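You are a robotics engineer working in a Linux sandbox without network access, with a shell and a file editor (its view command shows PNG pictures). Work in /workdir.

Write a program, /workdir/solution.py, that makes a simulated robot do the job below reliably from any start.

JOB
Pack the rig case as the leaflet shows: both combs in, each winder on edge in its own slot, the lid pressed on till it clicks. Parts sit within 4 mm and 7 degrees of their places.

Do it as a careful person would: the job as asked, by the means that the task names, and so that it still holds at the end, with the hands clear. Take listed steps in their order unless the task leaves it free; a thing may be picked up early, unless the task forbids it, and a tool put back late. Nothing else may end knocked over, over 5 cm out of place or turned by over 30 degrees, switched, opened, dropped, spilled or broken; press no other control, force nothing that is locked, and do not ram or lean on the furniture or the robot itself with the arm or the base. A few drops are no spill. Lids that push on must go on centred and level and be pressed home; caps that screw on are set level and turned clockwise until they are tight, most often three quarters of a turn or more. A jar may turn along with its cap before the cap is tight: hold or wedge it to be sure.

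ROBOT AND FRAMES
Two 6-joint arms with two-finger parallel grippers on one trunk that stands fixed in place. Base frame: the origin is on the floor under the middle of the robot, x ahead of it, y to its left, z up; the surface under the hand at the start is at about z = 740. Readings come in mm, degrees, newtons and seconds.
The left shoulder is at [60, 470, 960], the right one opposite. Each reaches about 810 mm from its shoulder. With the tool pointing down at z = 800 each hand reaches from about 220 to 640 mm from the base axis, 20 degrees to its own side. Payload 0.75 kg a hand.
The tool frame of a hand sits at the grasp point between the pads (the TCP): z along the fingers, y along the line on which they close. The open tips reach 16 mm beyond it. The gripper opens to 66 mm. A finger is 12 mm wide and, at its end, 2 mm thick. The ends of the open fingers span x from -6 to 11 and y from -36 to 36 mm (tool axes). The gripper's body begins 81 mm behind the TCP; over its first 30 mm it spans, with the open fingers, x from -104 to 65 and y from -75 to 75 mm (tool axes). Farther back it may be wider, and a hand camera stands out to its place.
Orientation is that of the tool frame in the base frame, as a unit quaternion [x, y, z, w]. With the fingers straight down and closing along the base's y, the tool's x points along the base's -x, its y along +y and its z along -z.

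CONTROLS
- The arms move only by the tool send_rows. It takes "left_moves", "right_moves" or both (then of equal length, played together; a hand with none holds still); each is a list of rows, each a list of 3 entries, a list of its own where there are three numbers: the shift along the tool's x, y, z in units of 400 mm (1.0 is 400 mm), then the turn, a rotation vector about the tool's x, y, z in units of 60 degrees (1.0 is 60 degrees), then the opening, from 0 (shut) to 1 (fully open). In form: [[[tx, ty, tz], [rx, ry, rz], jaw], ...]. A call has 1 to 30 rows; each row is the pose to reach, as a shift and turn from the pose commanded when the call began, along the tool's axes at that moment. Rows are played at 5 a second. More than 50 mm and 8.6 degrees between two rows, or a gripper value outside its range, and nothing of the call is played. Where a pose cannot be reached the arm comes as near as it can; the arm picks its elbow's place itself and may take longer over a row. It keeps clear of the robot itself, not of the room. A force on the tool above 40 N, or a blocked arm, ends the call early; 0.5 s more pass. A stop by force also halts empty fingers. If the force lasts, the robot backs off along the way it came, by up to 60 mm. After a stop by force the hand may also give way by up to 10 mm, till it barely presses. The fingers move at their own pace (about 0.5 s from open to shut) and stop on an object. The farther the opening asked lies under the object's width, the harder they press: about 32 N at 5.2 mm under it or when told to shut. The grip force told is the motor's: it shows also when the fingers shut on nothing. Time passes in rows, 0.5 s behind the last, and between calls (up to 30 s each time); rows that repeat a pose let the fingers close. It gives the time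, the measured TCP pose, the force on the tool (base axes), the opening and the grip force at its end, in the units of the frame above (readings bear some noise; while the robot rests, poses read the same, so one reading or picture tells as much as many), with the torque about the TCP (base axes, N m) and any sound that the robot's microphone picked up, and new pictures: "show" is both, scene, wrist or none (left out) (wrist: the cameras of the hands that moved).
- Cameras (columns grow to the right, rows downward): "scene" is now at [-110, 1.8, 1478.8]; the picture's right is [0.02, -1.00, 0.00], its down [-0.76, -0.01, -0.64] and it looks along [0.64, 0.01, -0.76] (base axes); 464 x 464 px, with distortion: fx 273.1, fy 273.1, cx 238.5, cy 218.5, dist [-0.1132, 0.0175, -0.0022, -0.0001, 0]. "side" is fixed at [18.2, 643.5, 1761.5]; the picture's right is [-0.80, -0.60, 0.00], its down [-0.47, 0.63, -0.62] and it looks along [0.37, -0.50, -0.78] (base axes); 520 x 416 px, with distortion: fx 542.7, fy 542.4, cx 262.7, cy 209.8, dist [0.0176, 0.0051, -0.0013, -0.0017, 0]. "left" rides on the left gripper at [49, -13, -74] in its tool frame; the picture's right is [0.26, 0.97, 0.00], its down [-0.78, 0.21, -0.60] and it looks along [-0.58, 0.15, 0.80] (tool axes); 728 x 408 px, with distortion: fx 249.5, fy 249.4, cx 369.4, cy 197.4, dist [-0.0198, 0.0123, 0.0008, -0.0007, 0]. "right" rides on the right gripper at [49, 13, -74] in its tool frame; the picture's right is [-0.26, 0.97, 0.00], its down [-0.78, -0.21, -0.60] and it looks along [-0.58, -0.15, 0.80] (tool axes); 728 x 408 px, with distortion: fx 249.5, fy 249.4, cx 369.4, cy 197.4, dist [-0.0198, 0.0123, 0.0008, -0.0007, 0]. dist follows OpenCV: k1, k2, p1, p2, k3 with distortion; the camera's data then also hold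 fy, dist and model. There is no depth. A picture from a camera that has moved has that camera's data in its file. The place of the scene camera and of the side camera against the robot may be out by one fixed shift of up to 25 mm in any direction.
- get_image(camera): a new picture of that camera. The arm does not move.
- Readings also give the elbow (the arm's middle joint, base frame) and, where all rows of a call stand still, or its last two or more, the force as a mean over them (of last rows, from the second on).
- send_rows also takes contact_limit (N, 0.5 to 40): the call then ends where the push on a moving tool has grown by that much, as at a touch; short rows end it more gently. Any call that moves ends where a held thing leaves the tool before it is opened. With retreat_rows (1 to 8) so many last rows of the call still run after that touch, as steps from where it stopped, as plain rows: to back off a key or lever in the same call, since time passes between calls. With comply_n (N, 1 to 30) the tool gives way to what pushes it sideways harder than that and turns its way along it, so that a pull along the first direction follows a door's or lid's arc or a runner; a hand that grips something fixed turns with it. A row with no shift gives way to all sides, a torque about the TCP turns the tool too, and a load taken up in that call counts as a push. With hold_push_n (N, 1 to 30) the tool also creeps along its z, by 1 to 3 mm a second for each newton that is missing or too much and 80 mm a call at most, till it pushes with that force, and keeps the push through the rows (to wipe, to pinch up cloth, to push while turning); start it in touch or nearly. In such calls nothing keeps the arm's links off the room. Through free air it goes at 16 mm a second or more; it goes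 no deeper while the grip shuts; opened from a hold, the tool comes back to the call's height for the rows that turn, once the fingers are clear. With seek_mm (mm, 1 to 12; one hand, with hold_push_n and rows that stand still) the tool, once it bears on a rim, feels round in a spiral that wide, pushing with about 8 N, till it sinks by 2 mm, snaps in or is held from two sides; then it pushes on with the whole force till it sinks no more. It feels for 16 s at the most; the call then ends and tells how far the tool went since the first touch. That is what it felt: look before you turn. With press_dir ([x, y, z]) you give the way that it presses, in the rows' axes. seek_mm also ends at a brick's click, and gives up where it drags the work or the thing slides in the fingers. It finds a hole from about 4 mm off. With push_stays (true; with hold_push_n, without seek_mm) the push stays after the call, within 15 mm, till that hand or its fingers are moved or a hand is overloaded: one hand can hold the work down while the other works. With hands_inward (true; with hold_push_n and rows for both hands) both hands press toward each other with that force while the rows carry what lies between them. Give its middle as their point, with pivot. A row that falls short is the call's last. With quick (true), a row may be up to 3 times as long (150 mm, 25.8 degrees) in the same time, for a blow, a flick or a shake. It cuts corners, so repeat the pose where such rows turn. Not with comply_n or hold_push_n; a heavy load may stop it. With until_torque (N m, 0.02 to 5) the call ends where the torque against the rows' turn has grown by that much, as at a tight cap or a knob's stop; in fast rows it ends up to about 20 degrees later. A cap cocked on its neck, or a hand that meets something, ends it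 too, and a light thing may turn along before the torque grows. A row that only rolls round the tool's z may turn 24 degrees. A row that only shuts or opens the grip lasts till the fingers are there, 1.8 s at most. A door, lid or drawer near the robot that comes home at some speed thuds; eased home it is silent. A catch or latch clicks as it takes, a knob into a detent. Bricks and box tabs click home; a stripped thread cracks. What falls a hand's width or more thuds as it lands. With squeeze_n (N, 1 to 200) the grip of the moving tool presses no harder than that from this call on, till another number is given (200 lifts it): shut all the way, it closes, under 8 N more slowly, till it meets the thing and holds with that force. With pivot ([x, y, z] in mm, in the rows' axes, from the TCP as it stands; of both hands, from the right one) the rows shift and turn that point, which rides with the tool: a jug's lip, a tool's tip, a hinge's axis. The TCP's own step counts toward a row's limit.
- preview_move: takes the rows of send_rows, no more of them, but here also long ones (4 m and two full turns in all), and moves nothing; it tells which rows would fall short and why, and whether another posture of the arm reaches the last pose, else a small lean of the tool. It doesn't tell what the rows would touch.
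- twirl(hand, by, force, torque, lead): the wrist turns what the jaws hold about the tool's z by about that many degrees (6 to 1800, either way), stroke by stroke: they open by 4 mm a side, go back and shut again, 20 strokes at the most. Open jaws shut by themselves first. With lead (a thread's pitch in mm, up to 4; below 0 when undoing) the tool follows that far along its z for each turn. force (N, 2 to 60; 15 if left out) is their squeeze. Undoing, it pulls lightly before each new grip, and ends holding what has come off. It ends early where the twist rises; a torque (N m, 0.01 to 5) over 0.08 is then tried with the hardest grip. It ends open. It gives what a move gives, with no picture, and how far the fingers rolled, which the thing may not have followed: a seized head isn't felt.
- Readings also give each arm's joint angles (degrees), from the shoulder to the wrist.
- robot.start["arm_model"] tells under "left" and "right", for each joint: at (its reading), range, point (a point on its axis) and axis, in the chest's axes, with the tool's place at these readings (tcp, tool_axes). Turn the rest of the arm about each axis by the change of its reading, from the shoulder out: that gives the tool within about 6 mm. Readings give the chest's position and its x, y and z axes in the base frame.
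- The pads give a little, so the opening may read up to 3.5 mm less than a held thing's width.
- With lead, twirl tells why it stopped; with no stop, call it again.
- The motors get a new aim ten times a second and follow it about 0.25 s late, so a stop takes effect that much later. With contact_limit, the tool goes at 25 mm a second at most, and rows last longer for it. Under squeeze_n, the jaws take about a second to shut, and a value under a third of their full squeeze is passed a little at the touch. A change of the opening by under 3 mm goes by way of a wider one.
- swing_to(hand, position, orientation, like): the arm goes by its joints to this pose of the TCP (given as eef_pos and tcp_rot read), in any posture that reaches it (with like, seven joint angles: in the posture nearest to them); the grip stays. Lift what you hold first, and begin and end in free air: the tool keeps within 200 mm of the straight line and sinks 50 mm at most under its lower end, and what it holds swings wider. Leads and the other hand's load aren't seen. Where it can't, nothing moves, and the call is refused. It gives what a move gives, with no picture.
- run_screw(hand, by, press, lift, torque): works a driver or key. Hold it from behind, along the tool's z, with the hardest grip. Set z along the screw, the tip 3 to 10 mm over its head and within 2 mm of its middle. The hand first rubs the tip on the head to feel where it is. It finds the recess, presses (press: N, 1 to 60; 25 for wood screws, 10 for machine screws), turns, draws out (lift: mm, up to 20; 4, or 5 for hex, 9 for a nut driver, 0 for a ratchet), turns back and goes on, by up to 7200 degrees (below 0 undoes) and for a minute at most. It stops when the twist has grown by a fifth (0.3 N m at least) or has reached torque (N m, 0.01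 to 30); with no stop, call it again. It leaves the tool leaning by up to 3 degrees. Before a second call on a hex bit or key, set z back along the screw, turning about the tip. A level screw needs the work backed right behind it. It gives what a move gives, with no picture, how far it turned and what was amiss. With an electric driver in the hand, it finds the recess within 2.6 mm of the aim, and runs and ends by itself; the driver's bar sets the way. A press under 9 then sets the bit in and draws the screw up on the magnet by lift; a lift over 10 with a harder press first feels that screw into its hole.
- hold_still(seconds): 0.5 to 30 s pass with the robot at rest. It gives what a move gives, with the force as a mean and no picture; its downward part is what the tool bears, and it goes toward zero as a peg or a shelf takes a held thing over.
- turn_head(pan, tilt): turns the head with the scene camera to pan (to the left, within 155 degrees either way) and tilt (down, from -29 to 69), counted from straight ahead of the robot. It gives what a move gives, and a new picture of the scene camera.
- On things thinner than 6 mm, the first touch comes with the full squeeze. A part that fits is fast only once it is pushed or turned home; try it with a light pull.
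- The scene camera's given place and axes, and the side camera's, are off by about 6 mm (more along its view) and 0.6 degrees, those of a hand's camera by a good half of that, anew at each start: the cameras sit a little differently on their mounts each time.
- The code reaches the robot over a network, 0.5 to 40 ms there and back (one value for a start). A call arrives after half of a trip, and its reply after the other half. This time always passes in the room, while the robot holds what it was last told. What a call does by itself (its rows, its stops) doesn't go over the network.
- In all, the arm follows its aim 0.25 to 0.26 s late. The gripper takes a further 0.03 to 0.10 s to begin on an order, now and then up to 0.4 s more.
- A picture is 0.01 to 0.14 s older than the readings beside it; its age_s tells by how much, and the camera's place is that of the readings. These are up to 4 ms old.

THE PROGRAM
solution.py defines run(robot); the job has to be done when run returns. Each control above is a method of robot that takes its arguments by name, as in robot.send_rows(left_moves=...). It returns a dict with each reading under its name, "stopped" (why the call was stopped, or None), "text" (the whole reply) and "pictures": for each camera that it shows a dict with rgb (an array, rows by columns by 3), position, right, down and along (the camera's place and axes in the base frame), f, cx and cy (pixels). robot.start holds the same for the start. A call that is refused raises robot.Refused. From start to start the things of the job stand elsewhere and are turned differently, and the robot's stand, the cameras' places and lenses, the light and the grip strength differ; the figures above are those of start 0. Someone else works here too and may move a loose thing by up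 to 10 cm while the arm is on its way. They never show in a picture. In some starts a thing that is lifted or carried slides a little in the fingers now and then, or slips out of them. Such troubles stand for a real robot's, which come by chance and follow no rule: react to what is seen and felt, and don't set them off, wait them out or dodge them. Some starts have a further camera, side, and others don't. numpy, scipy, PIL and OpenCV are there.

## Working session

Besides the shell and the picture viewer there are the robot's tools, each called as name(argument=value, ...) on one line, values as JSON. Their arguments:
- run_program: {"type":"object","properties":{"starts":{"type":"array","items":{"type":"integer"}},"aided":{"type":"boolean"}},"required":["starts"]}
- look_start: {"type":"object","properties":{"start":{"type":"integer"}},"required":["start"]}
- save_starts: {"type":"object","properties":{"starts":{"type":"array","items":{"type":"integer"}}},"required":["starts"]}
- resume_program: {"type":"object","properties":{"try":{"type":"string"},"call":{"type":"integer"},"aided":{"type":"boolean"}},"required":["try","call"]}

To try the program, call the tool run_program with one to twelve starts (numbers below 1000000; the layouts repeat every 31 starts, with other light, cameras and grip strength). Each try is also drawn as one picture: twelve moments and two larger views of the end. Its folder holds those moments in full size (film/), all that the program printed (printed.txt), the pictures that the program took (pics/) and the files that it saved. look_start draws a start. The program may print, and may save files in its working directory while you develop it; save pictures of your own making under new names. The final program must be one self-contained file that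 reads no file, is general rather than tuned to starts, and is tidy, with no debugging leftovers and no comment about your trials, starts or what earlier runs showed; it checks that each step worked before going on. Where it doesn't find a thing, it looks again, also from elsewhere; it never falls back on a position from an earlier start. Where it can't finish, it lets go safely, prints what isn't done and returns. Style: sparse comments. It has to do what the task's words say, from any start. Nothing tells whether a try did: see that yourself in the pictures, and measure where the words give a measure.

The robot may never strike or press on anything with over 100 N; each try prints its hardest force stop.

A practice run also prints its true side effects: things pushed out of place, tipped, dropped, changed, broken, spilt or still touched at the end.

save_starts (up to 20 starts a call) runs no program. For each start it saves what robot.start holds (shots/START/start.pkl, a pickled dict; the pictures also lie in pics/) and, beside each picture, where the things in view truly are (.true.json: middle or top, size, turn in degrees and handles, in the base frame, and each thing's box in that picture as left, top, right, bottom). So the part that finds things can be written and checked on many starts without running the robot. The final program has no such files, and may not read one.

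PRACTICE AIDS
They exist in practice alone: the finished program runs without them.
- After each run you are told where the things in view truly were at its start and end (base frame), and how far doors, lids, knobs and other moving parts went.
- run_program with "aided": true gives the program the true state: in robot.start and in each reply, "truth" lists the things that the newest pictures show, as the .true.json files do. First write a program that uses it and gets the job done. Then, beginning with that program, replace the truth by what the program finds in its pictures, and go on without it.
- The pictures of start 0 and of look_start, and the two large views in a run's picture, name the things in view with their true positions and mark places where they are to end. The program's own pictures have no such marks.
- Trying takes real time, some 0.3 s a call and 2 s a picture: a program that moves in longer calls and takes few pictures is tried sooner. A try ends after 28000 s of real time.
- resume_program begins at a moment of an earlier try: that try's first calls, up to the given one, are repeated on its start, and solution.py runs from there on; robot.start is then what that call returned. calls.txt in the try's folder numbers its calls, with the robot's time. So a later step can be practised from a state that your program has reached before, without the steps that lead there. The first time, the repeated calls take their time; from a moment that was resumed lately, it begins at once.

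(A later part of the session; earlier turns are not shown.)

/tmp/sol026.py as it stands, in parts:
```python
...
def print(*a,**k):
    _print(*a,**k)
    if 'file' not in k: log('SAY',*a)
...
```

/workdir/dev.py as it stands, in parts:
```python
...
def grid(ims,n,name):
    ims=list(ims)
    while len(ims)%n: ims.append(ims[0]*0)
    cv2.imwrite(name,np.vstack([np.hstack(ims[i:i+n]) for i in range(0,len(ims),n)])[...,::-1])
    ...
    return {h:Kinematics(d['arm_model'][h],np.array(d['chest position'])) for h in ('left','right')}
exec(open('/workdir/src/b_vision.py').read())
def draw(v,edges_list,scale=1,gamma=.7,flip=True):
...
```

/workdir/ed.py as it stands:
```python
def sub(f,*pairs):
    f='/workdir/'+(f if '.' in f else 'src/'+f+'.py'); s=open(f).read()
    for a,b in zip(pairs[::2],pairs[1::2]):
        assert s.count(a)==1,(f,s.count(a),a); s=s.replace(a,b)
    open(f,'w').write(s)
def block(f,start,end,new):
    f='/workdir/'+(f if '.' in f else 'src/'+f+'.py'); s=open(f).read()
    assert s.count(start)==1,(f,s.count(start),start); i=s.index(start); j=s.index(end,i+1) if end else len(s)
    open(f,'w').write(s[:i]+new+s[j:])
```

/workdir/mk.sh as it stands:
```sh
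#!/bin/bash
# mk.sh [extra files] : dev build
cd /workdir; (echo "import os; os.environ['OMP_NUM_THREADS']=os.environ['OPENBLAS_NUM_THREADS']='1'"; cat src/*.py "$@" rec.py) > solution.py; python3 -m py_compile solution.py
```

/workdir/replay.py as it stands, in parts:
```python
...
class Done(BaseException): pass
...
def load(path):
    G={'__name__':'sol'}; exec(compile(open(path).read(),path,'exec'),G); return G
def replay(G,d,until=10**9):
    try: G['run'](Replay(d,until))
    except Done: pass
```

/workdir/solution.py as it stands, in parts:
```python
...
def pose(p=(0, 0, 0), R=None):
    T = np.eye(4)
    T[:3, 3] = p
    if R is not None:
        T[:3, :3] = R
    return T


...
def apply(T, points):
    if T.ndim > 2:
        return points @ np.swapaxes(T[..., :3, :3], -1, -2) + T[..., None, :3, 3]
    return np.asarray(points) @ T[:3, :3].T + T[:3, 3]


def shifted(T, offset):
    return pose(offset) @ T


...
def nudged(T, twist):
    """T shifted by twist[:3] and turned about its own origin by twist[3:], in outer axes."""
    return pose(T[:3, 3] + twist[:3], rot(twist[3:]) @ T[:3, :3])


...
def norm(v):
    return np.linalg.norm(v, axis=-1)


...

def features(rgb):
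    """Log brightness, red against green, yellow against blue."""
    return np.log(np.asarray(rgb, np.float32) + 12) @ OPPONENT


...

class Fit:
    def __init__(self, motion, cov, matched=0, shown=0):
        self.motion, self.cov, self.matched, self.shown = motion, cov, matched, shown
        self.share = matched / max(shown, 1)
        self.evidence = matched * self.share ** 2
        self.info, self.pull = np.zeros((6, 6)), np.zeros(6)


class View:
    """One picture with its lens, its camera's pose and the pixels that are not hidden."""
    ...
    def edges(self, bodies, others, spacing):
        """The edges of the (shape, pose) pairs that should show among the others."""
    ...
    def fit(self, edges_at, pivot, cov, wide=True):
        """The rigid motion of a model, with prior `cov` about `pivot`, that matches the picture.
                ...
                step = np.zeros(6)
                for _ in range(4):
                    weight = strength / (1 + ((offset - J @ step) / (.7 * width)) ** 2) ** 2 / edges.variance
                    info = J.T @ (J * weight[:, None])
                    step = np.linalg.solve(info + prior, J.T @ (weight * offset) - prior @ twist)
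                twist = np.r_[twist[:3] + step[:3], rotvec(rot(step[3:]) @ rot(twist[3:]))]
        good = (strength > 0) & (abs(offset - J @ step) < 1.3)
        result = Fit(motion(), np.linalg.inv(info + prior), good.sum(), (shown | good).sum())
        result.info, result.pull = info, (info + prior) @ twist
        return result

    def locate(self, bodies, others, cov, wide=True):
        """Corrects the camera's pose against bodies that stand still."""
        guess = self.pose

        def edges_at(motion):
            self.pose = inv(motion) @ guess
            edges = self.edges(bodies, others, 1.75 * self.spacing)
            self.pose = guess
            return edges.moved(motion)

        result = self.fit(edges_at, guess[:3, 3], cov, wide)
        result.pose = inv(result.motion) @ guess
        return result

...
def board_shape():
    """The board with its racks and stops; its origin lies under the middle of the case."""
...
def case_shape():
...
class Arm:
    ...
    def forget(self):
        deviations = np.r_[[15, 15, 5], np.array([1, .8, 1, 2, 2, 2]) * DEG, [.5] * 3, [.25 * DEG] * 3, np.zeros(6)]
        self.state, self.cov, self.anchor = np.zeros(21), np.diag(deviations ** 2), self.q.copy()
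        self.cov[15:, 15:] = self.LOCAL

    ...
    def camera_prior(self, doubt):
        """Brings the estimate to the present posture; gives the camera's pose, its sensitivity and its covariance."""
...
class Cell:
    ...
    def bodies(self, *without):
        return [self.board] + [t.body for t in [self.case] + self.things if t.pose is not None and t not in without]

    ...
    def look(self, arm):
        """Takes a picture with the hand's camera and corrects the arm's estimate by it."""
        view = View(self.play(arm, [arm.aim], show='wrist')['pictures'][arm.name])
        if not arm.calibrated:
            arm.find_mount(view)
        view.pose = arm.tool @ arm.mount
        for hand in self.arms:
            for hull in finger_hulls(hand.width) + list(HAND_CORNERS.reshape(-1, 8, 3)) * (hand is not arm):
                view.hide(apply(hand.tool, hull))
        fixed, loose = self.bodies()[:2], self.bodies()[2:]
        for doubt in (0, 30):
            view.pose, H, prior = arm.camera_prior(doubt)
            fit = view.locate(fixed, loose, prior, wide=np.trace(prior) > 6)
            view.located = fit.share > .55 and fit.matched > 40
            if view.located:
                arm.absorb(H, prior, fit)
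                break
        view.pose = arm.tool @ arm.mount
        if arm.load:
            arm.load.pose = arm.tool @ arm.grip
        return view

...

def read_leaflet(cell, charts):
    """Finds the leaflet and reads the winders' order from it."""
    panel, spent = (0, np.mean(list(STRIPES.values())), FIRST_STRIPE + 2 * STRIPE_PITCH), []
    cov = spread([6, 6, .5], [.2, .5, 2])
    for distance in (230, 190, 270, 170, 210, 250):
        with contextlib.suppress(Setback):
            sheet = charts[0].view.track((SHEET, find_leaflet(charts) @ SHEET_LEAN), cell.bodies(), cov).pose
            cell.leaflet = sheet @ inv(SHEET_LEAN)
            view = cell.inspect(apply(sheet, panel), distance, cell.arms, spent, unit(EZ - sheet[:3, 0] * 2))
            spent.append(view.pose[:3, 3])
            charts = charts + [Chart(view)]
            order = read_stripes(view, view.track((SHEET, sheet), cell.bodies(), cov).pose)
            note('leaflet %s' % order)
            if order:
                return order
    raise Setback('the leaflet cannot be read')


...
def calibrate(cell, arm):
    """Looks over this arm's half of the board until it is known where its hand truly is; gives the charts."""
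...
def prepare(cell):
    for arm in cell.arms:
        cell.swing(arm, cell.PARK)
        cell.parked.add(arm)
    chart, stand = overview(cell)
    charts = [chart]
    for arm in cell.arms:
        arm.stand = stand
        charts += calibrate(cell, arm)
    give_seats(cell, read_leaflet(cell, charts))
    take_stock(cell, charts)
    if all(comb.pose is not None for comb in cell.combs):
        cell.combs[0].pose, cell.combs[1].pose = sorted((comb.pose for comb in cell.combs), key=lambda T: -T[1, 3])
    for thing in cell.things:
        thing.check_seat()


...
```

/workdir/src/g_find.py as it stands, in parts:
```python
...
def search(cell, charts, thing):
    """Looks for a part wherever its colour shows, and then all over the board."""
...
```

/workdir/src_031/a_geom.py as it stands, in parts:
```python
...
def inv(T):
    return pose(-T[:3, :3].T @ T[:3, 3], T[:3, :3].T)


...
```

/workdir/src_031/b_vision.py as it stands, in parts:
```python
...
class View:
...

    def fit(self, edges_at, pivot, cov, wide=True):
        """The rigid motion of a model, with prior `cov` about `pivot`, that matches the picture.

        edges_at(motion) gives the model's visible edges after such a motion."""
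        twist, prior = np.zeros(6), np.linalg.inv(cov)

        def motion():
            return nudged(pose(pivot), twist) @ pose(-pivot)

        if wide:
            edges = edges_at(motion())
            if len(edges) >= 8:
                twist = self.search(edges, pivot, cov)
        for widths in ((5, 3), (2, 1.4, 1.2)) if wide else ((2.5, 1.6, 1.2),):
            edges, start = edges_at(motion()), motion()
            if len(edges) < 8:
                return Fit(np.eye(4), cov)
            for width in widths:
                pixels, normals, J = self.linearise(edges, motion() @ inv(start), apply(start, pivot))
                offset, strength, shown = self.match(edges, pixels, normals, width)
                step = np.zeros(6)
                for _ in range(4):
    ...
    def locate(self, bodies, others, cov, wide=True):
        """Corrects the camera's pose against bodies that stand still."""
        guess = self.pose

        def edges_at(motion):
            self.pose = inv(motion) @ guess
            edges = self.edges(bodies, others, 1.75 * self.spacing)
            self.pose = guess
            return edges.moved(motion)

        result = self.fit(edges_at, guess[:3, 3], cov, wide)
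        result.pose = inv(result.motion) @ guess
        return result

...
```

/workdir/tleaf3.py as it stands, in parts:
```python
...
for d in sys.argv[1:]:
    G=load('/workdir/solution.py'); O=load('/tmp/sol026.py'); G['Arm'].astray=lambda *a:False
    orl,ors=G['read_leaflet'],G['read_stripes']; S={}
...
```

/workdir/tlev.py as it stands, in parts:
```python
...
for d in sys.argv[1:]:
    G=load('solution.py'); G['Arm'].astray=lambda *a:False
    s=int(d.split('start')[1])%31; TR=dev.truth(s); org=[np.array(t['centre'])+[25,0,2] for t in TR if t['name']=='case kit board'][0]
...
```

```bash
cd /workdir && head -125 runs/033_start18616/log.txt | grep -v "identify\|  p [0-9]\|pickmiss" | sed 's/ winder//; s/  */ /g' | cut -c1-150; grep "look right" runs/033_start18616/log.txt | awk '{print $1,$6,$8}' | tr '\n' ';' | cut -c1-2500
```

```text
[5 9s] look left mount 0.90 n 723 share 0.78 corr [12.4 25.8 4.9 -2.3 1.2 2.1] w 65.9
[7 12s] look left mount 0.90 n 481 share 0.77 corr [-0.1 -0.1 -0.6 -0. 0.2 -0.1] w 65.9
[9 15s] look left mount 0.93 n 459 share 0.75 corr [-1.3 0.2 -0.4 0.1 0. -0. ] w 65.9
[11 18s] look left mount 0.93 n 665 share 0.78 corr [-0.3 0.5 -0.9 0.1 -0.1 -0. ] w 65.9
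[13 21s] look left mount 0.97 n 646 share 0.8 corr [-0.6 0.1 -0.5 -0.1 -0. 0. ] w 65.9
[16 28s] look right mount 0.97 n 407 share 0.65 corr [10.6 -5. -5.2 -4.1 -0.2 -2. ] w 65.9
[18 31s] look right mount 0.97 n 389 share 0.62 corr [-0.7 -0.6 -0.5 -0.3 -0.1 -0. ] w 65.9
[20 34s] look right UNLOCATED mount 1.00 n 188 share 0.43 corr [3.8 6.8 0.5 0.4 -0.4 -0. ] w 65.9
[22 38s] look right mount 1.00 n 284 share 0.7 corr [4.6 -0.7 2.1 0.3 -0.2 -0.1] w 65.9
[24 40s] look right mount 1.00 n 458 share 0.58 corr [-2.1 1.2 -0.2 0. 0.2 0.1] w 65.9
[26 43s] look right UNLOCATED mount 1.00 n 336 share 0.52 corr [9.2 6.6 -6.5 -2.3 -0.6 -1. ] w 65.9
[28 46s] look right mount 1.00 n 335 share 0.62 corr [12.5 -9.9 -6.4 -0.7 0.6 -1.6] w 65.9
[30 49s] look right mount 1.00 n 246 share 0.91 corr [2.5 10.9 -0.8 0.9 1. 0.2] w 65.9
[32 53s] look right mount 1.00 n 383 share 0.74 corr [-0.6 29.7 4.8 -3.2 -0.7 -0.5] w 65.9
[34 56s] look right mount 1.00 n 382 share 0.55 corr [-0.4 0.7 -0.4 -0.2 -0.1 0.3] w 65.9
[36 59s] look right n 292 share 0.67 corr [-1.8 0.2 -0.4 -0.2 0.2 0.5] w 65.9
[36 59s] leaflet {'long': ['red', 'yellow', 'blue', 'orange', 'green'], 'short': ['blue', 'green', 'orange', 'red', 'yellow']}
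[39 67s] look left n 376 share 0.64 corr [-0.2 -0.1 -0.1 0. 0.1 -0. ] w 65.9
[41 70s] look left n 366 share 0.66 corr [-0.2 0.1 0.2 -0. -0. 0. ] w 65.9
[43 74s] look left n 377 share 0.71 corr [-0.1 -0. -0.7 0. -0. 0. ] w 65.9
[45 79s] look left n 696 share 0.79 corr [0.3 0.2 0.2 -0. -0. 0. ] w 65.9
[48 86s] look right n 215 share 0.64 corr [0.6 -0.1 -0.6 -0.4 -0. -0.1] w 65.9
[50 90s] look right n 216 share 0.63 corr [-0.1 -0.4 0.7 -0.1 -0.1 -0.1] w 65.9
[52 98s] look right n 275 share 0.69 corr [1.9 1.6 -0.3 0.3 -0.1 -0.1] w 65.9
[54 107s] look right UNLOCATED n 256 share 0.33 corr [-4.2 1.4 0.8 -0.4 0.1 -0.1] w 65.9
[56 113s] look right UNLOCATED n 298 share 0.52 corr [-3.6 3.3 0.7 -0.4 -0.1 -0.1] w 65.9
[59 122s] look left n 565 share 0.88 corr [-0.3 -0. 0.1 0. 0.1 -0. ] w 65.9
[62 130s] look right n 175 share 0.56 corr [-0.7 -0.6 0.9 -0. 0. 0. ] w 65.9
[64 133s] look right n 408 share 0.67 corr [-0.1 0.5 0.4 -0.2 -0.1 0.1] w 65.9
[66 137s] look right n 486 share 0.56 corr [-2.5 2.7 0.8 -0.5 -0.1 -0. ] w 65.9
[68 141s] look right UNLOCATED n 316 share 0.44 corr [-0.4 2.7 0.9 -0.3 -0.1 -0.4] w 65.9
[70 147s] look right n 429 share 0.63 corr [1.9 3.2 3.1 -0.6 0.1 -0.4] w 65.9
[72 151s] look right n 304 share 0.66 corr [-0.5 -0.1 0. -0. -0. 0.1] w 65.9
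[74 154s] look right UNLOCATED n 373 share 0.52 corr [-0.7 1.4 0.2 -0.3 -0.1 -0.2] w 65.9
[77 163s] look left n 524 share 0.88 corr [-0.1 0. -0.6 0. -0. -0. ] w 65.9
[80 172s] look right n 435 share 0.58 corr [-0.8 7.6 0.9 -0.4 -0.2 -0.3] w 65.9
[82 175s] look right UNLOCATED n 329 share 0.5 corr [-0.5 -3.5 0.1 -0.2 -0.1 -0.1] w 65.9
[86 187s] look left n 601 share 0.92 corr [-0.2 0. 0.3 -0.1 -0. 0. ] w 65.9
[86 187s] PLAN comb at [-153.2 115. 8.6] right home cost 1.2 face 0 pad [13. 0. 1.5] pitch 16.0 skew [0. 0. 0.] goal [0. 45.6 12.5] lean 0.0
[89 196s] look right n 253 share 0.56 corr [0.2 5.1 -1.3 -0.4 -0.1 -0. ] w 65.9
[89 196s] follow comb True 220 0.95 moved [0.2 -14.8 -0.3 0.1 -0.3 0.1] 
[89 196s] PLAN comb at [-153. 100.3 8.3] right home cost 1.2 face 0 pad [13. 0. 1.5] pitch 16.0 skew [0. 0. 0.] goal [0. 45.6 12.5] lean 0.0
[91 198s] look right n 256 share 0.63 corr [0.2 0.2 0.1 -0. 0. 0. ] w 65.9
[91 198s] follow comb True 196 0.97 moved [0. -0.7 -0. 0.2 -0.2 -0.1] 
[95 203s] look right n 159 share 0.64 corr [-0.3 0. 0.1 -0. -0. -0. ] w 46.0
[95 203s] follow comb True 256 0.96 moved [0.3 -0.6 0.1 -0. -0.2 0.1] 
[96 204s] grasp off [-0.6 -0.2 -0. 0.7 -1. -0.3]
[99 208s] look right UNLOCATED n 102 share 0.48 corr [0.8 3.6 1.7 0.4 0.1 -0.1] w 28.9
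[99 208s] follow comb True 217 0.87 moved [-0. 0.1 0.1 0.3 -0. -0.1] 
[99 208s] held [0. 0. -0.]
[102 219s] look right UNLOCATED n 205 share 0.41 corr [0.1 -1.6 2.6 -0.4 -0.3 -0.3] w 28.9
[102 219s] follow case False 6 0.03 moved [-0.1 -0. 0. 0. 0. 0. ] 
[102 219s] follow comb True 300 0.93 moved [-0.2 0. 0.4 0.3 -0.3 -0.1] 
[103 220s] aligned off [0.1 0.1 33.6 -0. 0.1 -0. ]
[104 221s] look right n 349 share 0.76 corr [0.1 19.5 2.1 -0.1 -0.3 -0.4] w 28.9
[104 221s] follow comb True 302 0.93 moved [-0. 0. -0. 0.1 0. 0. ] 
[121 238s] look right n 449 share 0.85 corr [0.2 1. -0.5 0. 0. 0. ] w 65.9
[121 238s] follow comb True 303 0.99 moved [0.1 0.7 -2.3 0.4 -0.1 0.3] 
[121 238s] released off [0.3 -1.5 0. 0.5 -0. 0.1]
[121 238s] PLAN comb at [-159.2 -68.4 7. ] right pass cost 3.2 face 2 pad [-13. -0. 1.5] pitch 16.0 skew [0. 0. 0.] goal [-175.6 135.1 85. ] lean 45.0
[123 243s] look right n 346 share 0.68 corr [-1.2 0.7 0.6 -0. -0.4 0. ] w 65.9
[123 243s] follow comb True 216 1.0 moved [0.1 0.1 0.7 -0.3 -0.5 -0. ] 
[123 243s] PLAN comb at [-159.2 -59.3 8.4] right home cost 1.2 face 0 pad [-13. 0. 1.5] pitch 16.0 skew [0. 0. 0.] goal [-0.2 -69.7 12.5] lean 0.0
[125 245s] look right n 384 share 0.69 corr [-0.4 0.1 0.1 -0. -0.2 0. ] w 65.9
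[125 245s] follow comb True 225 0.99 moved [-0. -0.5 -0.3 -0. -0.2 -0. ] 
[129 250s] look right n 290 share 0.78 corr [-0.2 0.1 -0. -0. 0. 0. ] w 46.0
[129 250s] follow comb True 282 0.92 moved [0.2 -0.6 0.1 0. -0.2 -0. ] 
[130 251s] grasp off [0.3 -0.2 -0.2 -0.1 -0.1 -0.3]
[133 255s] look right n 213 share 0.58 corr [-0.3 0.1 0.2 0. -0.1 -0.1] w 29.2
[16 0.97 407;[18 0.97 389;[20 mount n;[22 1.00 284;[24 1.00 458;[26 mount n;[28 1.00 335;[30 1.00 246;[32 1.00 383;[34 1.00 382;[36 292 0.67;[48 215 0.64;[50 216 0.63;[52 275 0.69;[54 n share;[56 n share;[62 175 0.56;[64 408 0.67;[66 486 0.56;[68 n share;[70 429 0.63;[72 304 0.66;[74 n share;[80 435 0.58;[82 n share;[89 253 0.56;[91 256 0.63;[95 159 0.64;[99 n share;[102 n share;[104 349 0.76;[121 449 0.85;[123 346 0.68;[125 384 0.69;[129 290 0.78;[133 213 0.58;[135 278 0.61;[137 246 0.63;[150 185 0.7;[157 127 0.6;[162 410 0.72;[190 391 0.69;[192 399 0.68;[196 166 0.63;[200 219 0.59;[202 377 0.73;[204 337 0.71;[221 379 0.68;[223 295 0.69;[226 152 0.58;[233 n share;[235 n share;[241 n share;[243 304 0.55;[245 n share;[250 419 0.76;[252 n share;[254 n share;[261 n share;[265 n share;[269 n share;[272 108 0.57;[274 88 0.58;[286 167 0.81;[297 182 0.83;[301 240 0.79;[303 250 0.57;[305 402 0.79;[307 256 0.61;[309 325 0.59;[311 246 0.61;[313 283 0.75;[315 370 0.61;[319 146 0.7;[324 357 0.86;[326 365 0.86;[328 322 0.82;[345 412 0.72;[377 390 0.69;[379 372 0.67;[383 146 0.59;[388 225 0.66;[390 303 0.72;[392 282 0.73;[403 280 0.74;[409 324 0.66;[411 289 0.71;[414 121 0.57;[421 299 0.71;[424 442 0.7;[430 241 0.57;[432 296 0.56;[434 264 0.65;[436 290 0.76;[438 383 0.63;[442 130 0.65;[447 339 0.81;[449 358 0.82;[451 318 0.84;[463 437 0.79;[467 406 0.64;[470 277 0.59;[474 n share;[479 279 0.6;[481 255 0.57;[483 275 0.82;[490 372 0.77;[492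 267 0.7;[494 270 0.64;[496 346 0.62;[498 279 0.62;[500 302 0.69;[502 383 0.62;[506 139 0.69;[510 338 0.78;[512 358 0.8;[514 304 0.79;[529 476 0.79;[533 365 0.58;[537 443 0.8;[539 439 0.66;[541 477 0.67;[547 361 0.71;[549 176 0.67;[551 293 0.69;[553 502 0.66;[559 n share;[561 387 0.64;[563 437 0.6;[569 362 0.56;[573 150 0.61;[578 n share;[580 309 0.79;[582 287 0.81;[596 262 0.63;[598 263 0.63;[601 245 0.62;[608 n share;[611 415 0.66;[617 298 0.78;[620 368 0.74;[624 269 0.86;[629 309 0.78;[631 201 0.77;[633 173 0.82;[640 320 0.88;[642 412 0.64;[646 460 0.61;[648 445 0.67;[654 177 0.67;[656 290 0.71;[658 496 0.66;[664 n share;[666 366 0.67;[676 n share;[678 370 0.56;[682 n share;[686 346 0.59;[688 188 0.59;[690 153 0.57;[697 289 0.69;[699 n share;[701 n share;[703 n share;[708 413 0.73;[710 380 0.56;[712 421 0.58;[714 321 0.87;[716 300 0.9;[718 336 0.83;[724 447 0.63;[726 497 0.57;[730 355 0.56;[734 n share;[739 n share;[741 296 0.68;[743 242 0.66;[758 187 0.6;[764 221 0.82;[768 316 0.65;[770 302 0.57;[772 297 0.63;[779 322 0.64;[784 441 
```

```bash
cd /workdir && export OMP_NUM_THREADS=1; cat > see.py <<'E'
# see.py run_dir calls [solution] [mode] : draws fits at those calls
import sys
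from replay import *
import numpy as np, dev
d=glob.glob('runs/'+sys.argv[1])[0]; want=eval(sys.argv[2]); sol=sys.argv[3] if len(sys.argv)>3 and sys.argv[3]!='-' else d+'/solution.py'
zoom=len(sys.argv)>4
G=load(sol); V={}; G['Arm'].astray=(lambda *a:False) if sol=='solution.py' else G['Arm'].astray
def hook(kind,v,cell,x):
    if getattr(v,'n',None) in want:
        V.setdefault(v.n,[v,[]])
        e=v.edges([x.body] if kind=='follow' and x.pose is not None else [cell.board,cell.case.body],cell.bodies(x) if kind=='follow' else cell.bodies()[2:],5)
        V[v.n][1].append((e.points,(255,255,0) if kind=='look' else (0,255,255)))
G['HOOK']=hook
replay(G,d,max(want))
ims=[]
for n in want:
    v,e=V[n]
    im=dev.draw(v,e,2)[300:816,364:1092].copy() if zoom else dev.draw(v,e,1)
    cv2.putText(im,str(n),(5,20),0,.7,(0,255,0),2); ims.append(im)
dev.grid(ims,min(2,len(ims)),'v/a.png')
E
python3 see.py 033_start18616 "(16,18,20,22,24,26)"
```

```text
(no output)
```

View /workdir/v/a.png

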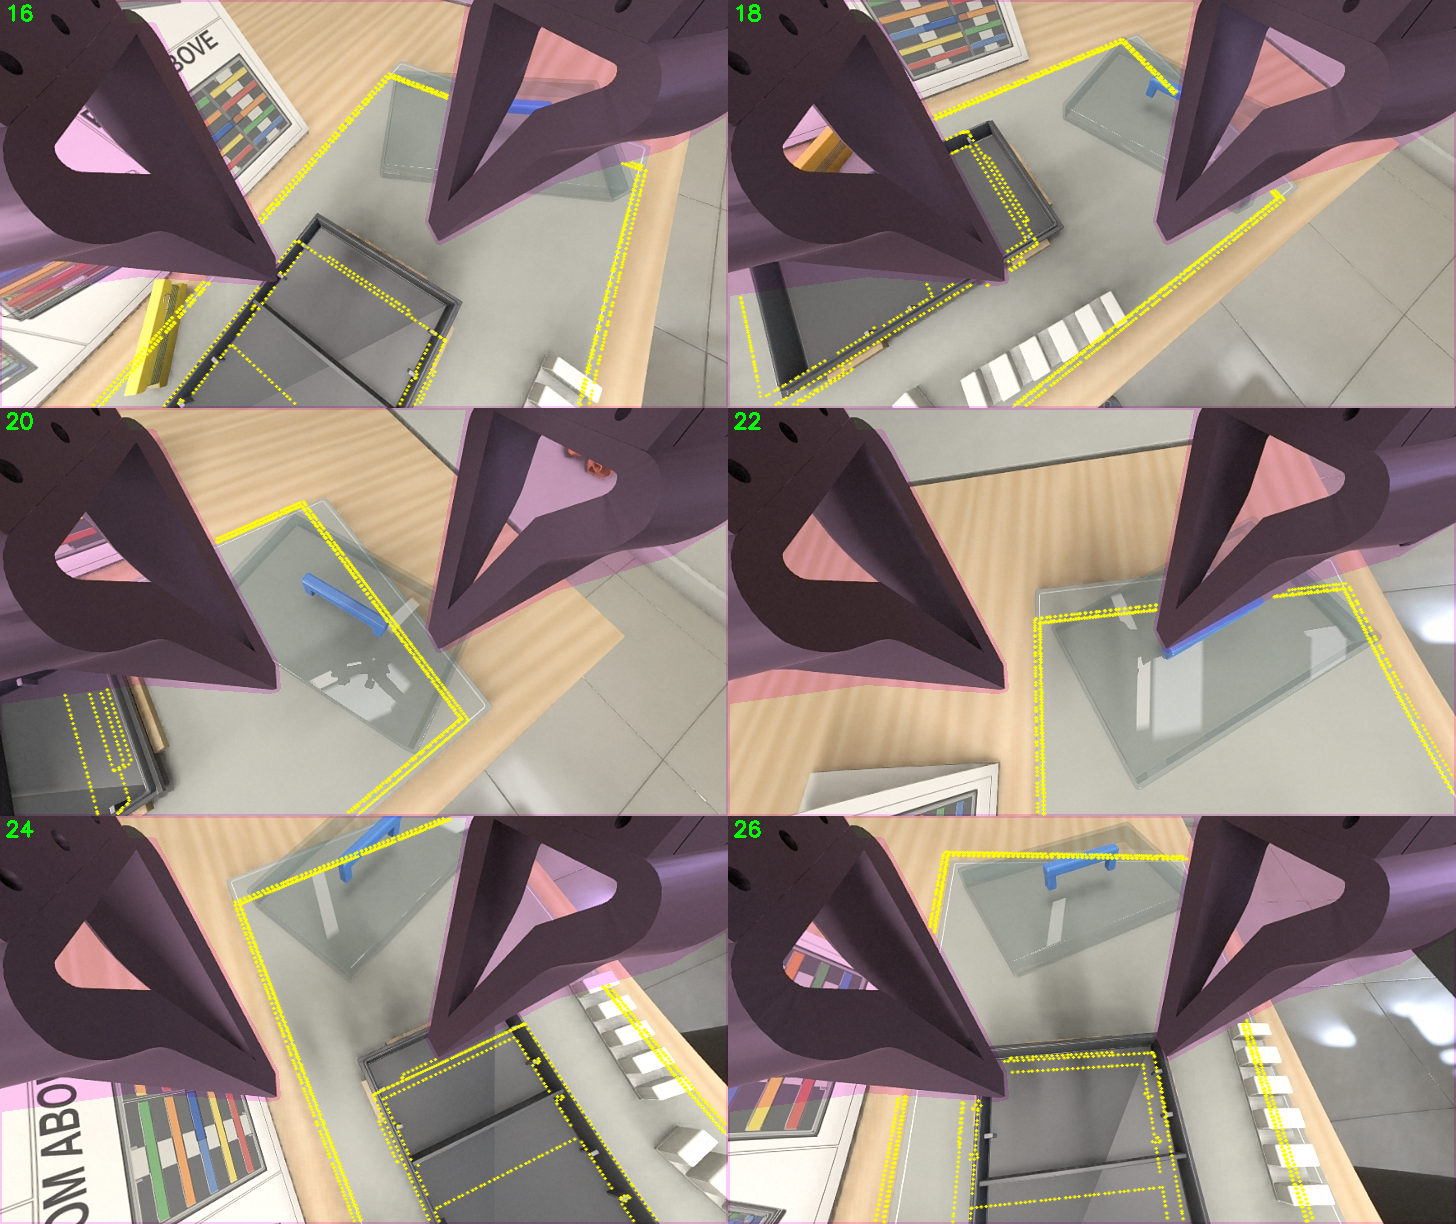

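```bash
cd /workdir && export OMP_NUM_THREADS=1; PYTHONPATH=. python3 - <<'E'
from ed import *
sub('b_vision',"""        result.info, result.pull = info, (info + prior) @ twist
""","""        result.info, result.pull = info, (info + prior) @ twist
        ways = abs(edges.along).argmax(1)
        result.ways = np.bincount(ways, good, 3), np.bincount(ways, shown | good, 3)
""")
E
./mk.sh; cat > tways.py <<'E'
import sys
from replay import *
import numpy as np
for d in sys.argv[1:]:
    G=load('solution.py'); out=[]
    def hook(kind,v,cell,arm):
        if kind=='look' and hasattr(v.last,'ways'): out.append((v.n,arm.name,arm.calibrated,v.located,v.last.share,*v.last.ways,arm.state.copy(),arm.load and arm.load.kind))
    G['HOOK']=hook
    replay(G,d,600); pickle.dump(out,open('/tmp/ways_%s.pkl'%d.split('/')[1],'wb'))
E
(time ls -d runs/033_* | xargs -P2 -n1 python3 tways.py > /dev/null) 2>&1 | grep real
```

```text
real	7m42.048s
```

```bash
cd /workdir && python3 - <<'E'
import pickle,glob,numpy as np
np.set_printoptions(precision=2,suppress=True,linewidth=200)
for f in sorted(glob.glob('/tmp/ways_*')):
    L=pickle.load(open(f,'rb'))
    for h in ('left','right'):
        R=[r for r in L if r[1]==h]
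        w=np.array([((r[5]+10)/(r[6]+10))[:2].min() for r in R]); s=np.array([r[4] for r in R]); c=np.array([r[2] for r in R])
        print(f[-9:-4],h[0],len(R),'survey',w[~c],'later weakest pct',np.percentile(w[c],[0,5,25,50]),'share',np.percentile(s[c],[0,5,50]),'shift',R[(~c).sum()-1][7][:3].round(),R[-1][7][:3].round())
E
```

```text
15510 l 75 survey [0.78 0.58 0.61 0.64 0.79] later weakest pct [0.52 0.57 0.72 0.84] share [0.73 0.8  0.9 ] shift [-17.  20.   2.] [-17.  20.   0.]
15510 r 52 survey [0.6  0.48 0.93 0.88 0.66] later weakest pct [0.12 0.38 0.61 0.74] share [0.72 0.78 0.9 ] shift [-3. 17.  0.] [-3. 17. -0.]
18610 l 85 survey [0.75 0.65 0.64 0.72 0.8 ] later weakest pct [0.46 0.6  0.79 0.89] share [0.68 0.78 0.92] shift [ -3. -12.   0.] [ -3. -12.  -0.]
18610 r 53 survey [0.49 0.51 0.9  0.84 0.57] later weakest pct [0.2  0.38 0.59 0.72] share [0.79 0.8  0.9 ] shift [ -3. -14.   2.] [ -3. -15.   0.]
18611 l 64 survey [0.57 0.67 0.71 0.73 0.69] later weakest pct [0.31 0.49 0.62 0.77] share [0.75 0.81 0.9 ] shift [-8.  8.  0.] [-8.  8. -1.]
18611 r 57 survey [0.8  0.8  0.9  0.92 0.75] later weakest pct [0.28 0.38 0.61 0.77] share [0.64 0.71 0.87] shift [-19.  10.   0.] [-20.  10.   1.]
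18612 l 44 survey [0.66 0.63 0.71 0.76 0.65] later weakest pct [0.47 0.53 0.67 0.83] share [0.78 0.79 0.9 ] shift [-18.   3.   1.] [-18.   3.   1.]
18612 r 70 survey [0.58 0.58 0.88 0.91 0.81] later weakest pct [0.32 0.41 0.68 0.76] share [0.73 0.77 0.88] shift [-15.  -1.   0.] [-15.  -2.   1.]
18613 l 78 survey [0.72 0.68 0.69 0.69 0.57] later weakest pct [0.46 0.61 0.77 0.84] share [0.6  0.78 0.91] shift [6. 4. 3.] [6. 4. 2.]
18613 r 30 survey [0.68 0.67 0.96 0.91 0.78] later weakest pct [0.45 0.51 0.65 0.84] share [0.74 0.78 0.92] shift [17.  4.  1.] [17.  4.  1.]
18614 l 60 survey [0.63 0.48 0.73 0.64 0.7 ] later weakest pct [0.4  0.53 0.68 0.83] share [0.74 0.79 0.91] shift [-3. 10.  3.] [-3. 10.  0.]
18614 r 71 survey [0.82 0.74 0.81 0.65 0.71] later weakest pct [0.34 0.4  0.71 0.79] share [0.72 0.74 0.9 ] shift [-2. 10.  0.] [-2. 10.  1.]
18615 l 54 survey [0.62 0.55 0.72 0.79 0.67] later weakest pct [0.54 0.58 0.66 0.81] share [0.68 0.78 0.92] shift [  1. -12.   2.] [ -0. -12.   0.]
18615 r 72 survey [0.81 0.75 0.79 0.98 0.72] later weakest pct [0.45 0.52 0.69 0.8 ] share [0.69 0.76 0.91] shift [ 11. -13.  -1.] [ 11. -14.  -1.]
18616 l 34 survey [0.77 0.76 0.7  0.75 0.8 ] later weakest pct [0.38 0.53 0.67 0.78] share [0.64 0.66 0.88] shift [ 3. 19. -0.] [ 3. 19. -0.]
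18616 r 136 survey [0.15 0.13 0.13 0.12 0.11 0.37 0.5  0.89 0.74 0.19] later weakest pct [0.06 0.08 0.13 0.18] share [0.33 0.47 0.65] shift [20. -6. -2.] [13.  0.  1.]
18617 l 69 survey [0.67 0.49 0.81 0.72 0.63] later weakest pct [0.44 0.49 0.64 0.85] share [0.66 0.75 0.91] shift [12. 14.  3.] [12. 15.  0.]
18617 r 63 survey [0.66 0.68 0.91 0.73 0.76] later weakest pct [0.26 0.29 0.56 0.69] share [0.69 0.74 0.88] shift [19. 15.  0.] [18. 15.  2.]
21710 l 78 survey [0.69 0.52 0.57 0.62 0.7 ] later weakest pct [0.47 0.52 0.71 0.79] share [0.73 0.77 0.89] shift [ 2. 22. -0.] [ 3. 22. -0.]
21710 r 47 survey [0.67 0.57 0.96 0.86 0.65] later weakest pct [0.21 0.47 0.62 0.74] share [0.67 0.76 0.89] shift [ 5. 19. -0.] [ 5. 18. -1.]
24810 l 84 survey [0.77 0.65 0.65 0.74 0.8 ] later weakest pct [0.41 0.52 0.67 0.81] share [0.61 0.78 0.91] shift [23. 21. -1.] [21. 22. -0.]
24810 r 51 survey [0.63 0.54 0.92 0.84 0.58] later weakest pct [0.16 0.35 0.54 0.66] share [0.7  0.77 0.89] shift [17. 19.  1.] [16. 19. -0.]
27910 l 82 survey [0.8  0.57 0.6  0.64 0.79] later weakest pct [0.53 0.6  0.74 0.83] share [0.72 0.76 0.92] shift [-8.  8. -0.] [-8.  9. -0.]
27910 r 48 survey [0.55 0.58 0.91 0.83 0.65] later weakest pct [0.13 0.42 0.58 0.81] share [0.81 0.82 0.9 ] shift [-1.  6.  1.] [-2.  6. -0.]
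```

```bash
cd /workdir && export OMP_NUM_THREADS=1; grep -h "look.*mount" runs/02[4-6]_*/log.txt runs/03[23]_*/log.txt | awk '{for(i=1;i<=NF;i++) if($i=="share") print $4,$(i+1)}' | python3 -c "
import sys,numpy as np
L=[l.split() for l in sys.stdin]
for h in ('left','right'):
    s=np.sort([float(b) for a,b in L if a==h]); print(h,len(s),s[:25],np.percentile(s,[10,25,50]))
"; grep -c "mount" runs/0*/log.txt | grep -v ":10$" | tail -30; grep -l "UNLOCATED mount" runs/0*/log.txt
cat > mkcal.py <<'E'
# survey views with their final poses and the first prior
import sys
from replay import *
import numpy as np
for d in sys.argv[1:]:
    G=load('solution.py'); out=[]; G['Arm'].astray=lambda *a:False
    def hook(kind,v,cell,arm):
        if kind=='look' and not arm.calibrated:
            keep=arm.state,arm.cov,arm.anchor; arm.forget(); P,H,prior=arm.camera_prior(0); arm.state,arm.cov,arm.anchor=keep
            out.append(dict(n=v.n,arm=arm.name,share=v.last.share,guess=P,prior=prior,view={k:(w.astype(np.uint8) if k=='rgb' else w) for k,w in v.__dict__.items() if k not in('last','fits','features')}))
    G['HOOK']=hook
    def stop(*a): raise Done()
    G['read_leaflet']=stop
    replay(G,d); pickle.dump(out,open('/tmp/cal_%s.pkl'%d.split('/')[1],'wb'))
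E
(time ls -d runs/033_* runs/02[56]_* | xargs -P2 -n4 python3 mkcal.py > /dev/null) 2>&1 | grep real
```

```text
left 255 [0.48 0.54 0.55 0.57 0.59 0.59 0.6  0.6  0.61 0.62 0.62 0.62 0.62 0.63
 0.63 0.63 0.63 0.63 0.63 0.64 0.64 0.64 0.64 0.65 0.65] [0.65 0.68 0.74]
right 265 [0.43 0.43 0.5  0.52 0.55 0.58 0.61 0.62 0.62 0.62 0.63 0.63 0.65 0.66
 0.67 0.67 0.67 0.68 0.69 0.69 0.69 0.69 0.69 0.69 0.69] [0.7  0.78 0.85]
runs/008_start19/log.txt:0
runs/008_start7/log.txt:0
runs/009_start22/log.txt:0
runs/009_start30/log.txt:0
runs/009_start7/log.txt:0
runs/013_start18/log.txt:0
runs/021_start3102/log.txt:2
runs/026_start9303/log.txt:15
runs/033_start18616/log.txt:15
runs/012_start12/log.txt
runs/020_start3108/log.txt
runs/020_start3129/log.txt
runs/024_start6227/log.txt
runs/025_start6200/log.txt
runs/026_start9303/log.txt
runs/033_start18616/log.txt
real	1m22.683s
```

```bash
cd /workdir && export OMP_NUM_THREADS=1; cat > tcal.py <<'E'
import sys,time
from replay import *
import numpy as np
from multiprocessing import Pool
G=load('solution.py'); globals().update({k:v for k,v in G.items() if k not in ('print','load','__name__','time')})
def one(f):
    rng=np.random.default_rng(int(f.split('start')[1][:-4])); out=[]
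    for k,r in enumerate(pickle.load(open(f,'rb'))[:10]):
        s=r['view']
        if not s['located']: continue
        P=s['pose']; v=View(dict(rgb=s['rgb'],f=s['focal'][0],fy=s['focal'][1],cx=s['centre'][0],cy=s['centre'][1],dist=s['dist'],right=P[:3,0],down=P[:3,1],along=P[:3,2],position=P[:3,3])); v.clear=s['clear']
        for rep in range(2):
            v.pose=nudged(P,rng.multivariate_normal(np.zeros(6),r['prior'])*SC) if rep else r['guess']
            t=time.process_time(); fit=v.locate(B,[],r['prior']); t=time.process_time()-t
            spot=np.array([0,0,250.]); err=norm(apply(fit.pose,spot)-apply(P,spot))+norm(fit.pose[:3,3]-P[:3,3])/3
            w=((fit.ways[0]+10)/(fit.ways[1]+10))[:2].min() if hasattr(fit,'ways') else getattr(fit,'weakest',0)
            out.append((k,rep,err,fit.share,w,t,r['share']))
    return out
SC=1.1; B=[(board_shape(),np.eye(4)),(case_shape(),np.eye(4))]
R=np.array(sum(Pool(2).map(one,[f for f in sorted(glob.glob('/tmp/cal_*')) if '18616' not in f and '9303' not in f]),[]))
np.set_printoptions(precision=2,suppress=True,linewidth=200)
bad=(R[:,2]>4)&(R[:,3]<R[:,6]-.02)
for rep in (0,1): print('rep',rep,'fail by view',np.array([bad[(R[:,0]==k)&(R[:,1]==rep)].mean() for k in range(10)]),'all %.3f'%bad[R[:,1]==rep].mean())
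acc=R[:,3]>.55
print('time',R[:,5].mean(),'bad',bad.sum(),'accepted',(bad&acc).sum(),'weakest',np.sort(R[bad&acc,4]),'good weakest',np.percentile(R[~bad,4],[0,1,5]))
E
time python3 tcal.py
```

```text
rep 0 fail by view [0.03 0.06 0.   0.   0.   0.   0.03 0.03 0.   0.  ] all 0.015
rep 1 fail by view [0.09 0.12 0.12 0.09 0.09 0.12 0.15 0.15 0.12 0.15] all 0.118
time 0.08813516501179942 bad 45 accepted 24 weakest [0.06 0.07 0.08 0.09 0.11 0.14 0.21 0.22 0.38 0.48 0.48 0.49 0.56 0.63 0.65 0.66 0.66 0.68 0.69 0.69 0.8  0.85 0.88 0.91] good weakest [0.45 0.49 0.56]
real	0m35.468s
user	1m2.943s
sys	0m0.602s
```

```bash
cd /workdir && export OMP_NUM_THREADS=1; PYTHONPATH=. python3 - <<'E'
from ed import *
sub('b_vision',"def fit(self, edges_at, pivot, cov, wide=True):","def fit(self, edges_at, pivot, cov, wide=True, twist=np.zeros(6)):",
"        twist, prior = np.zeros(6), np.linalg.inv(cov)\n","        prior = np.linalg.inv(cov)\n",
"                twist = self.search(edges, pivot, cov)\n","                twist = twist + self.search(edges, pivot + twist[:3], cov)\n",
"        result = self.fit(edges_at, guess[:3, 3], cov, wide)\n","""        starts = np.random.default_rng(0).multivariate_normal(np.zeros(6), float(os.environ['S'])*cov, int(os.environ['K']) if np.trace(cov) > 100 else 0)
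        result = max((self.fit(edges_at, guess[:3, 3], cov, wide, twist) for twist in (np.zeros(6), *starts, *-starts)),
                     key=lambda fit: fit.evidence)
""")
E
./mk.sh; for c in "1 1" "3 .5" "3 1" "6 1"; do set -- $c; K=$1 S=$2 python3 tcal.py; done
```

```text
rep 0 fail by view [0.   0.   0.   0.   0.   0.   0.   0.03 0.   0.  ] all 0.003
rep 1 fail by view [0.09 0.   0.   0.03 0.06 0.03 0.09 0.12 0.03 0.09] all 0.053
time 0.2603890776106194 bad 19 accepted 14 weakest [0.06 0.08 0.11 0.17 0.21 0.22 0.35 0.48 0.49 0.56 0.62 0.69 0.73 0.86] good weakest [0.45 0.49 0.57]
rep 0 fail by view [0. 0. 0. 0. 0. 0. 0. 0. 0. 0.] all 0.000
rep 1 fail by view [0.06 0.   0.   0.   0.   0.   0.03 0.03 0.09 0.  ] all 0.021
time 0.6251097748997055 bad 7 accepted 5 weakest [0.23 0.64 0.81 0.85 0.9 ] good weakest [0.44 0.5  0.57]
Still running in the background as job /tmp/bash_jobs.1000/e579ce8117ae (pid 14004).
```

```bash
cd /workdir && cat /tmp/bash_jobs.1000/e579ce8117ae/stdout | tail -7; ps aux --sort=-%cpu | head -5; free -m
```

```text
time 0.2603890776106194 bad 19 accepted 14 weakest [0.06 0.08 0.11 0.17 0.21 0.22 0.35 0.48 0.49 0.56 0.62 0.69 0.73 0.86] good weakest [0.45 0.49 0.57]
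rep 0 fail by view [0. 0. 0. 0. 0. 0. 0. 0. 0. 0.] all 0.000
rep 1 fail by view [0.06 0.   0.   0.   0.   0.   0.03 0.03 0.09 0.  ] all 0.021
time 0.6251097748997055 bad 7 accepted 5 weakest [0.23 0.64 0.81 0.85 0.9 ] good weakest [0.44 0.5  0.57]
rep 0 fail by view [0. 0. 0. 0. 0. 0. 0. 0. 0. 0.] all 0.000
rep 1 fail by view [0.03 0.   0.   0.   0.   0.   0.   0.03 0.   0.03] all 0.009
time 0.628789055920354 bad 3 accepted 2 weakest [0.43 0.87] good weakest [0.43 0.5  0.57]
USER       PID %CPU %MEM    VSZ   RSS TTY      STAT START   TIME COMMAND
               total        used        free      shared  buff/cache   available
Mem:            3984         532        2951          13         776        3452
Swap:              0           0           0
```

```bash
cd /workdir && export OMP_NUM_THREADS=1; kill -- -$(cat /tmp/bash_jobs.1000/e579ce8117ae/pid); PYTHONPATH=. python3 - <<'E'
from ed import *
block('b_vision',"        starts = np.random.default_rng(0).multi","        result.pose = inv(result.motion)","""        starts = np.random.default_rng(0).multivariate_normal(np.zeros(6), cov, 5 * (np.trace(cov) > 100))
        result = max((self.fit(edges_at, guess[:3, 3], cov, wide, twist) for twist in (np.zeros(6), *starts, *-starts)),
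                     key=lambda fit: fit.evidence)
""")
sub('b_vision',"""        result.ways = np.bincount(ways, good, 3), np.bincount(ways, shown | good, 3)
""","""        result.weakest = ((np.bincount(ways, good) + 10) / (np.bincount(ways, shown | good) + 10))[:2].min()
""","""        self.share = matched / max(shown, 1)
""","""        self.share = self.weakest = matched / max(shown, 1)
""","class Fit:\n",'class Fit:\n    """A fit\'s outcome: the share of all edge points that match, and the lesser of those along x and along y."""\n\n',
'''"""Corrects the camera's pose against bodies that stand still."""''','''"""Corrects the camera's pose against bodies that stand still; from several starts if it is very unsure."""''')
sub('f_cell',"        for doubt in (0, 30):","        for doubt in (0, 30) if arm.calibrated else (0,):",
"view.located = fit.share > .55 and fit.matched > 40","view.located = fit.share > .55 and fit.matched > 40 and (arm.calibrated or fit.weakest > .35)")
sub('j_run',"        charts += calibrate(cell, arm)\n","        charts += calibrate(cell, arm)\n        stand = shifted(stand, arm.state[:3])\n")
E
./mk.sh; cat > tsurv.py <<'E'
import sys
from replay import *
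import numpy as np
for d in sys.argv[1:]:
    G=load('solution.py'); out=[]; G['Arm'].astray=lambda *a:False
    def hook(kind,v,cell,arm):
        if kind=='look': out.append('%s%.2f/%.2f'%('' if v.located else 'UN',v.last.share,v.last.weakest))
    G['HOOK']=hook
    def stop(*a): raise Done()
    G['read_leaflet']=stop
    replay(G,d); print(d[5:],' '.join(out).replace('0.','.'),flush=True)
E
time (ls -d runs/033_start1861[0-7] runs/026_start9303 runs/024_start6227 runs/025_start6200 runs/020_start3108 runs/020_start3129 runs/032* | xargs -P2 -n4 python3 tsurv.py)
```

```text
020_start3108 .73/.67 .64/.54 .70/.69 .73/.73 .76/.65 .84/.62 .75/.55 .93/.91 .87/.85 .77/.65
026_start9303 .79/.80 .72/.67 .68/.64 .83/.80 .75/.75 .85/.70 .79/.78 .89/.81 .97/.89 .90/.58
020_start3129 .72/.71 .64/.64 .77/.74 .76/.74 .76/.74 .74/.63 UN.54/.49 .85/.83 .90/.83 .80/.66
032_start15510 .80/.76 .64/.53 .68/.61 .68/.65 .80/.79 .84/.59 .66/.42 .94/.91 .94/.86 .82/.62
024_start6227 .80/.65 .73/.62 .83/.84 .80/.78 .72/.59 .79/.70 .77/.67 .94/.92 .96/.91 .85/.67
032_start18610 .77/.77 .66/.62 .66/.64 .76/.73 .78/.78 .82/.48 .70/.48 .94/.91 .92/.84 .84/.66
025_start6200 .66/.67 UN.54/.45 .68/.66 .67/.67 .74/.72 .90/.76 .74/.60 .95/.92 .95/.88 .89/.76
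032_start9310 .79/.79 .69/.66 .68/.66 .75/.72 .77/.76 .86/.53 .68/.49 .96/.94 .95/.91 .73/.60
033_start18610 .77/.76 .68/.64 .65/.64 .74/.72 .80/.80 .82/.52 .68/.48 .94/.91 .93/.86 .72/.58
033_start18614 .78/.65 .63/.50 .76/.74 .65/.63 .71/.72 .94/.82 .84/.73 .84/.81 .80/.68 .85/.73
033_start18615 .70/.65 .69/.55 .81/.72 .80/.79 .75/.68 .85/.81 .75/.75 .84/.78 .98/.98 .88/.72
033_start18611 .74/.60 .80/.69 .74/.71 .73/.73 .83/.71 .85/.79 .89/.80 .93/.91 .95/.92 .91/.76
033_start18616 .78/.77 .77/.75 .74/.70 .78/.75 .79/.80 .81/.80 .74/.46 .88/.88 .97/.93 .82/.63
033_start18612 .75/.67 .67/.63 .71/.68 .82/.76 .70/.63 .72/.60 .74/.58 .89/.88 .90/.89 .82/.82
033_start18617 .76/.68 .63/.47 .81/.81 .72/.72 .75/.63 .80/.70 .86/.69 .91/.90 .83/.73 .88/.75
033_start18613 .79/.76 .69/.68 .70/.69 .74/.69 .62/.55 .89/.68 .71/.66 .96/.96 .91/.91 .80/.76
real	1m0.003s
user	1m55.546s
sys	0m1.036s
```

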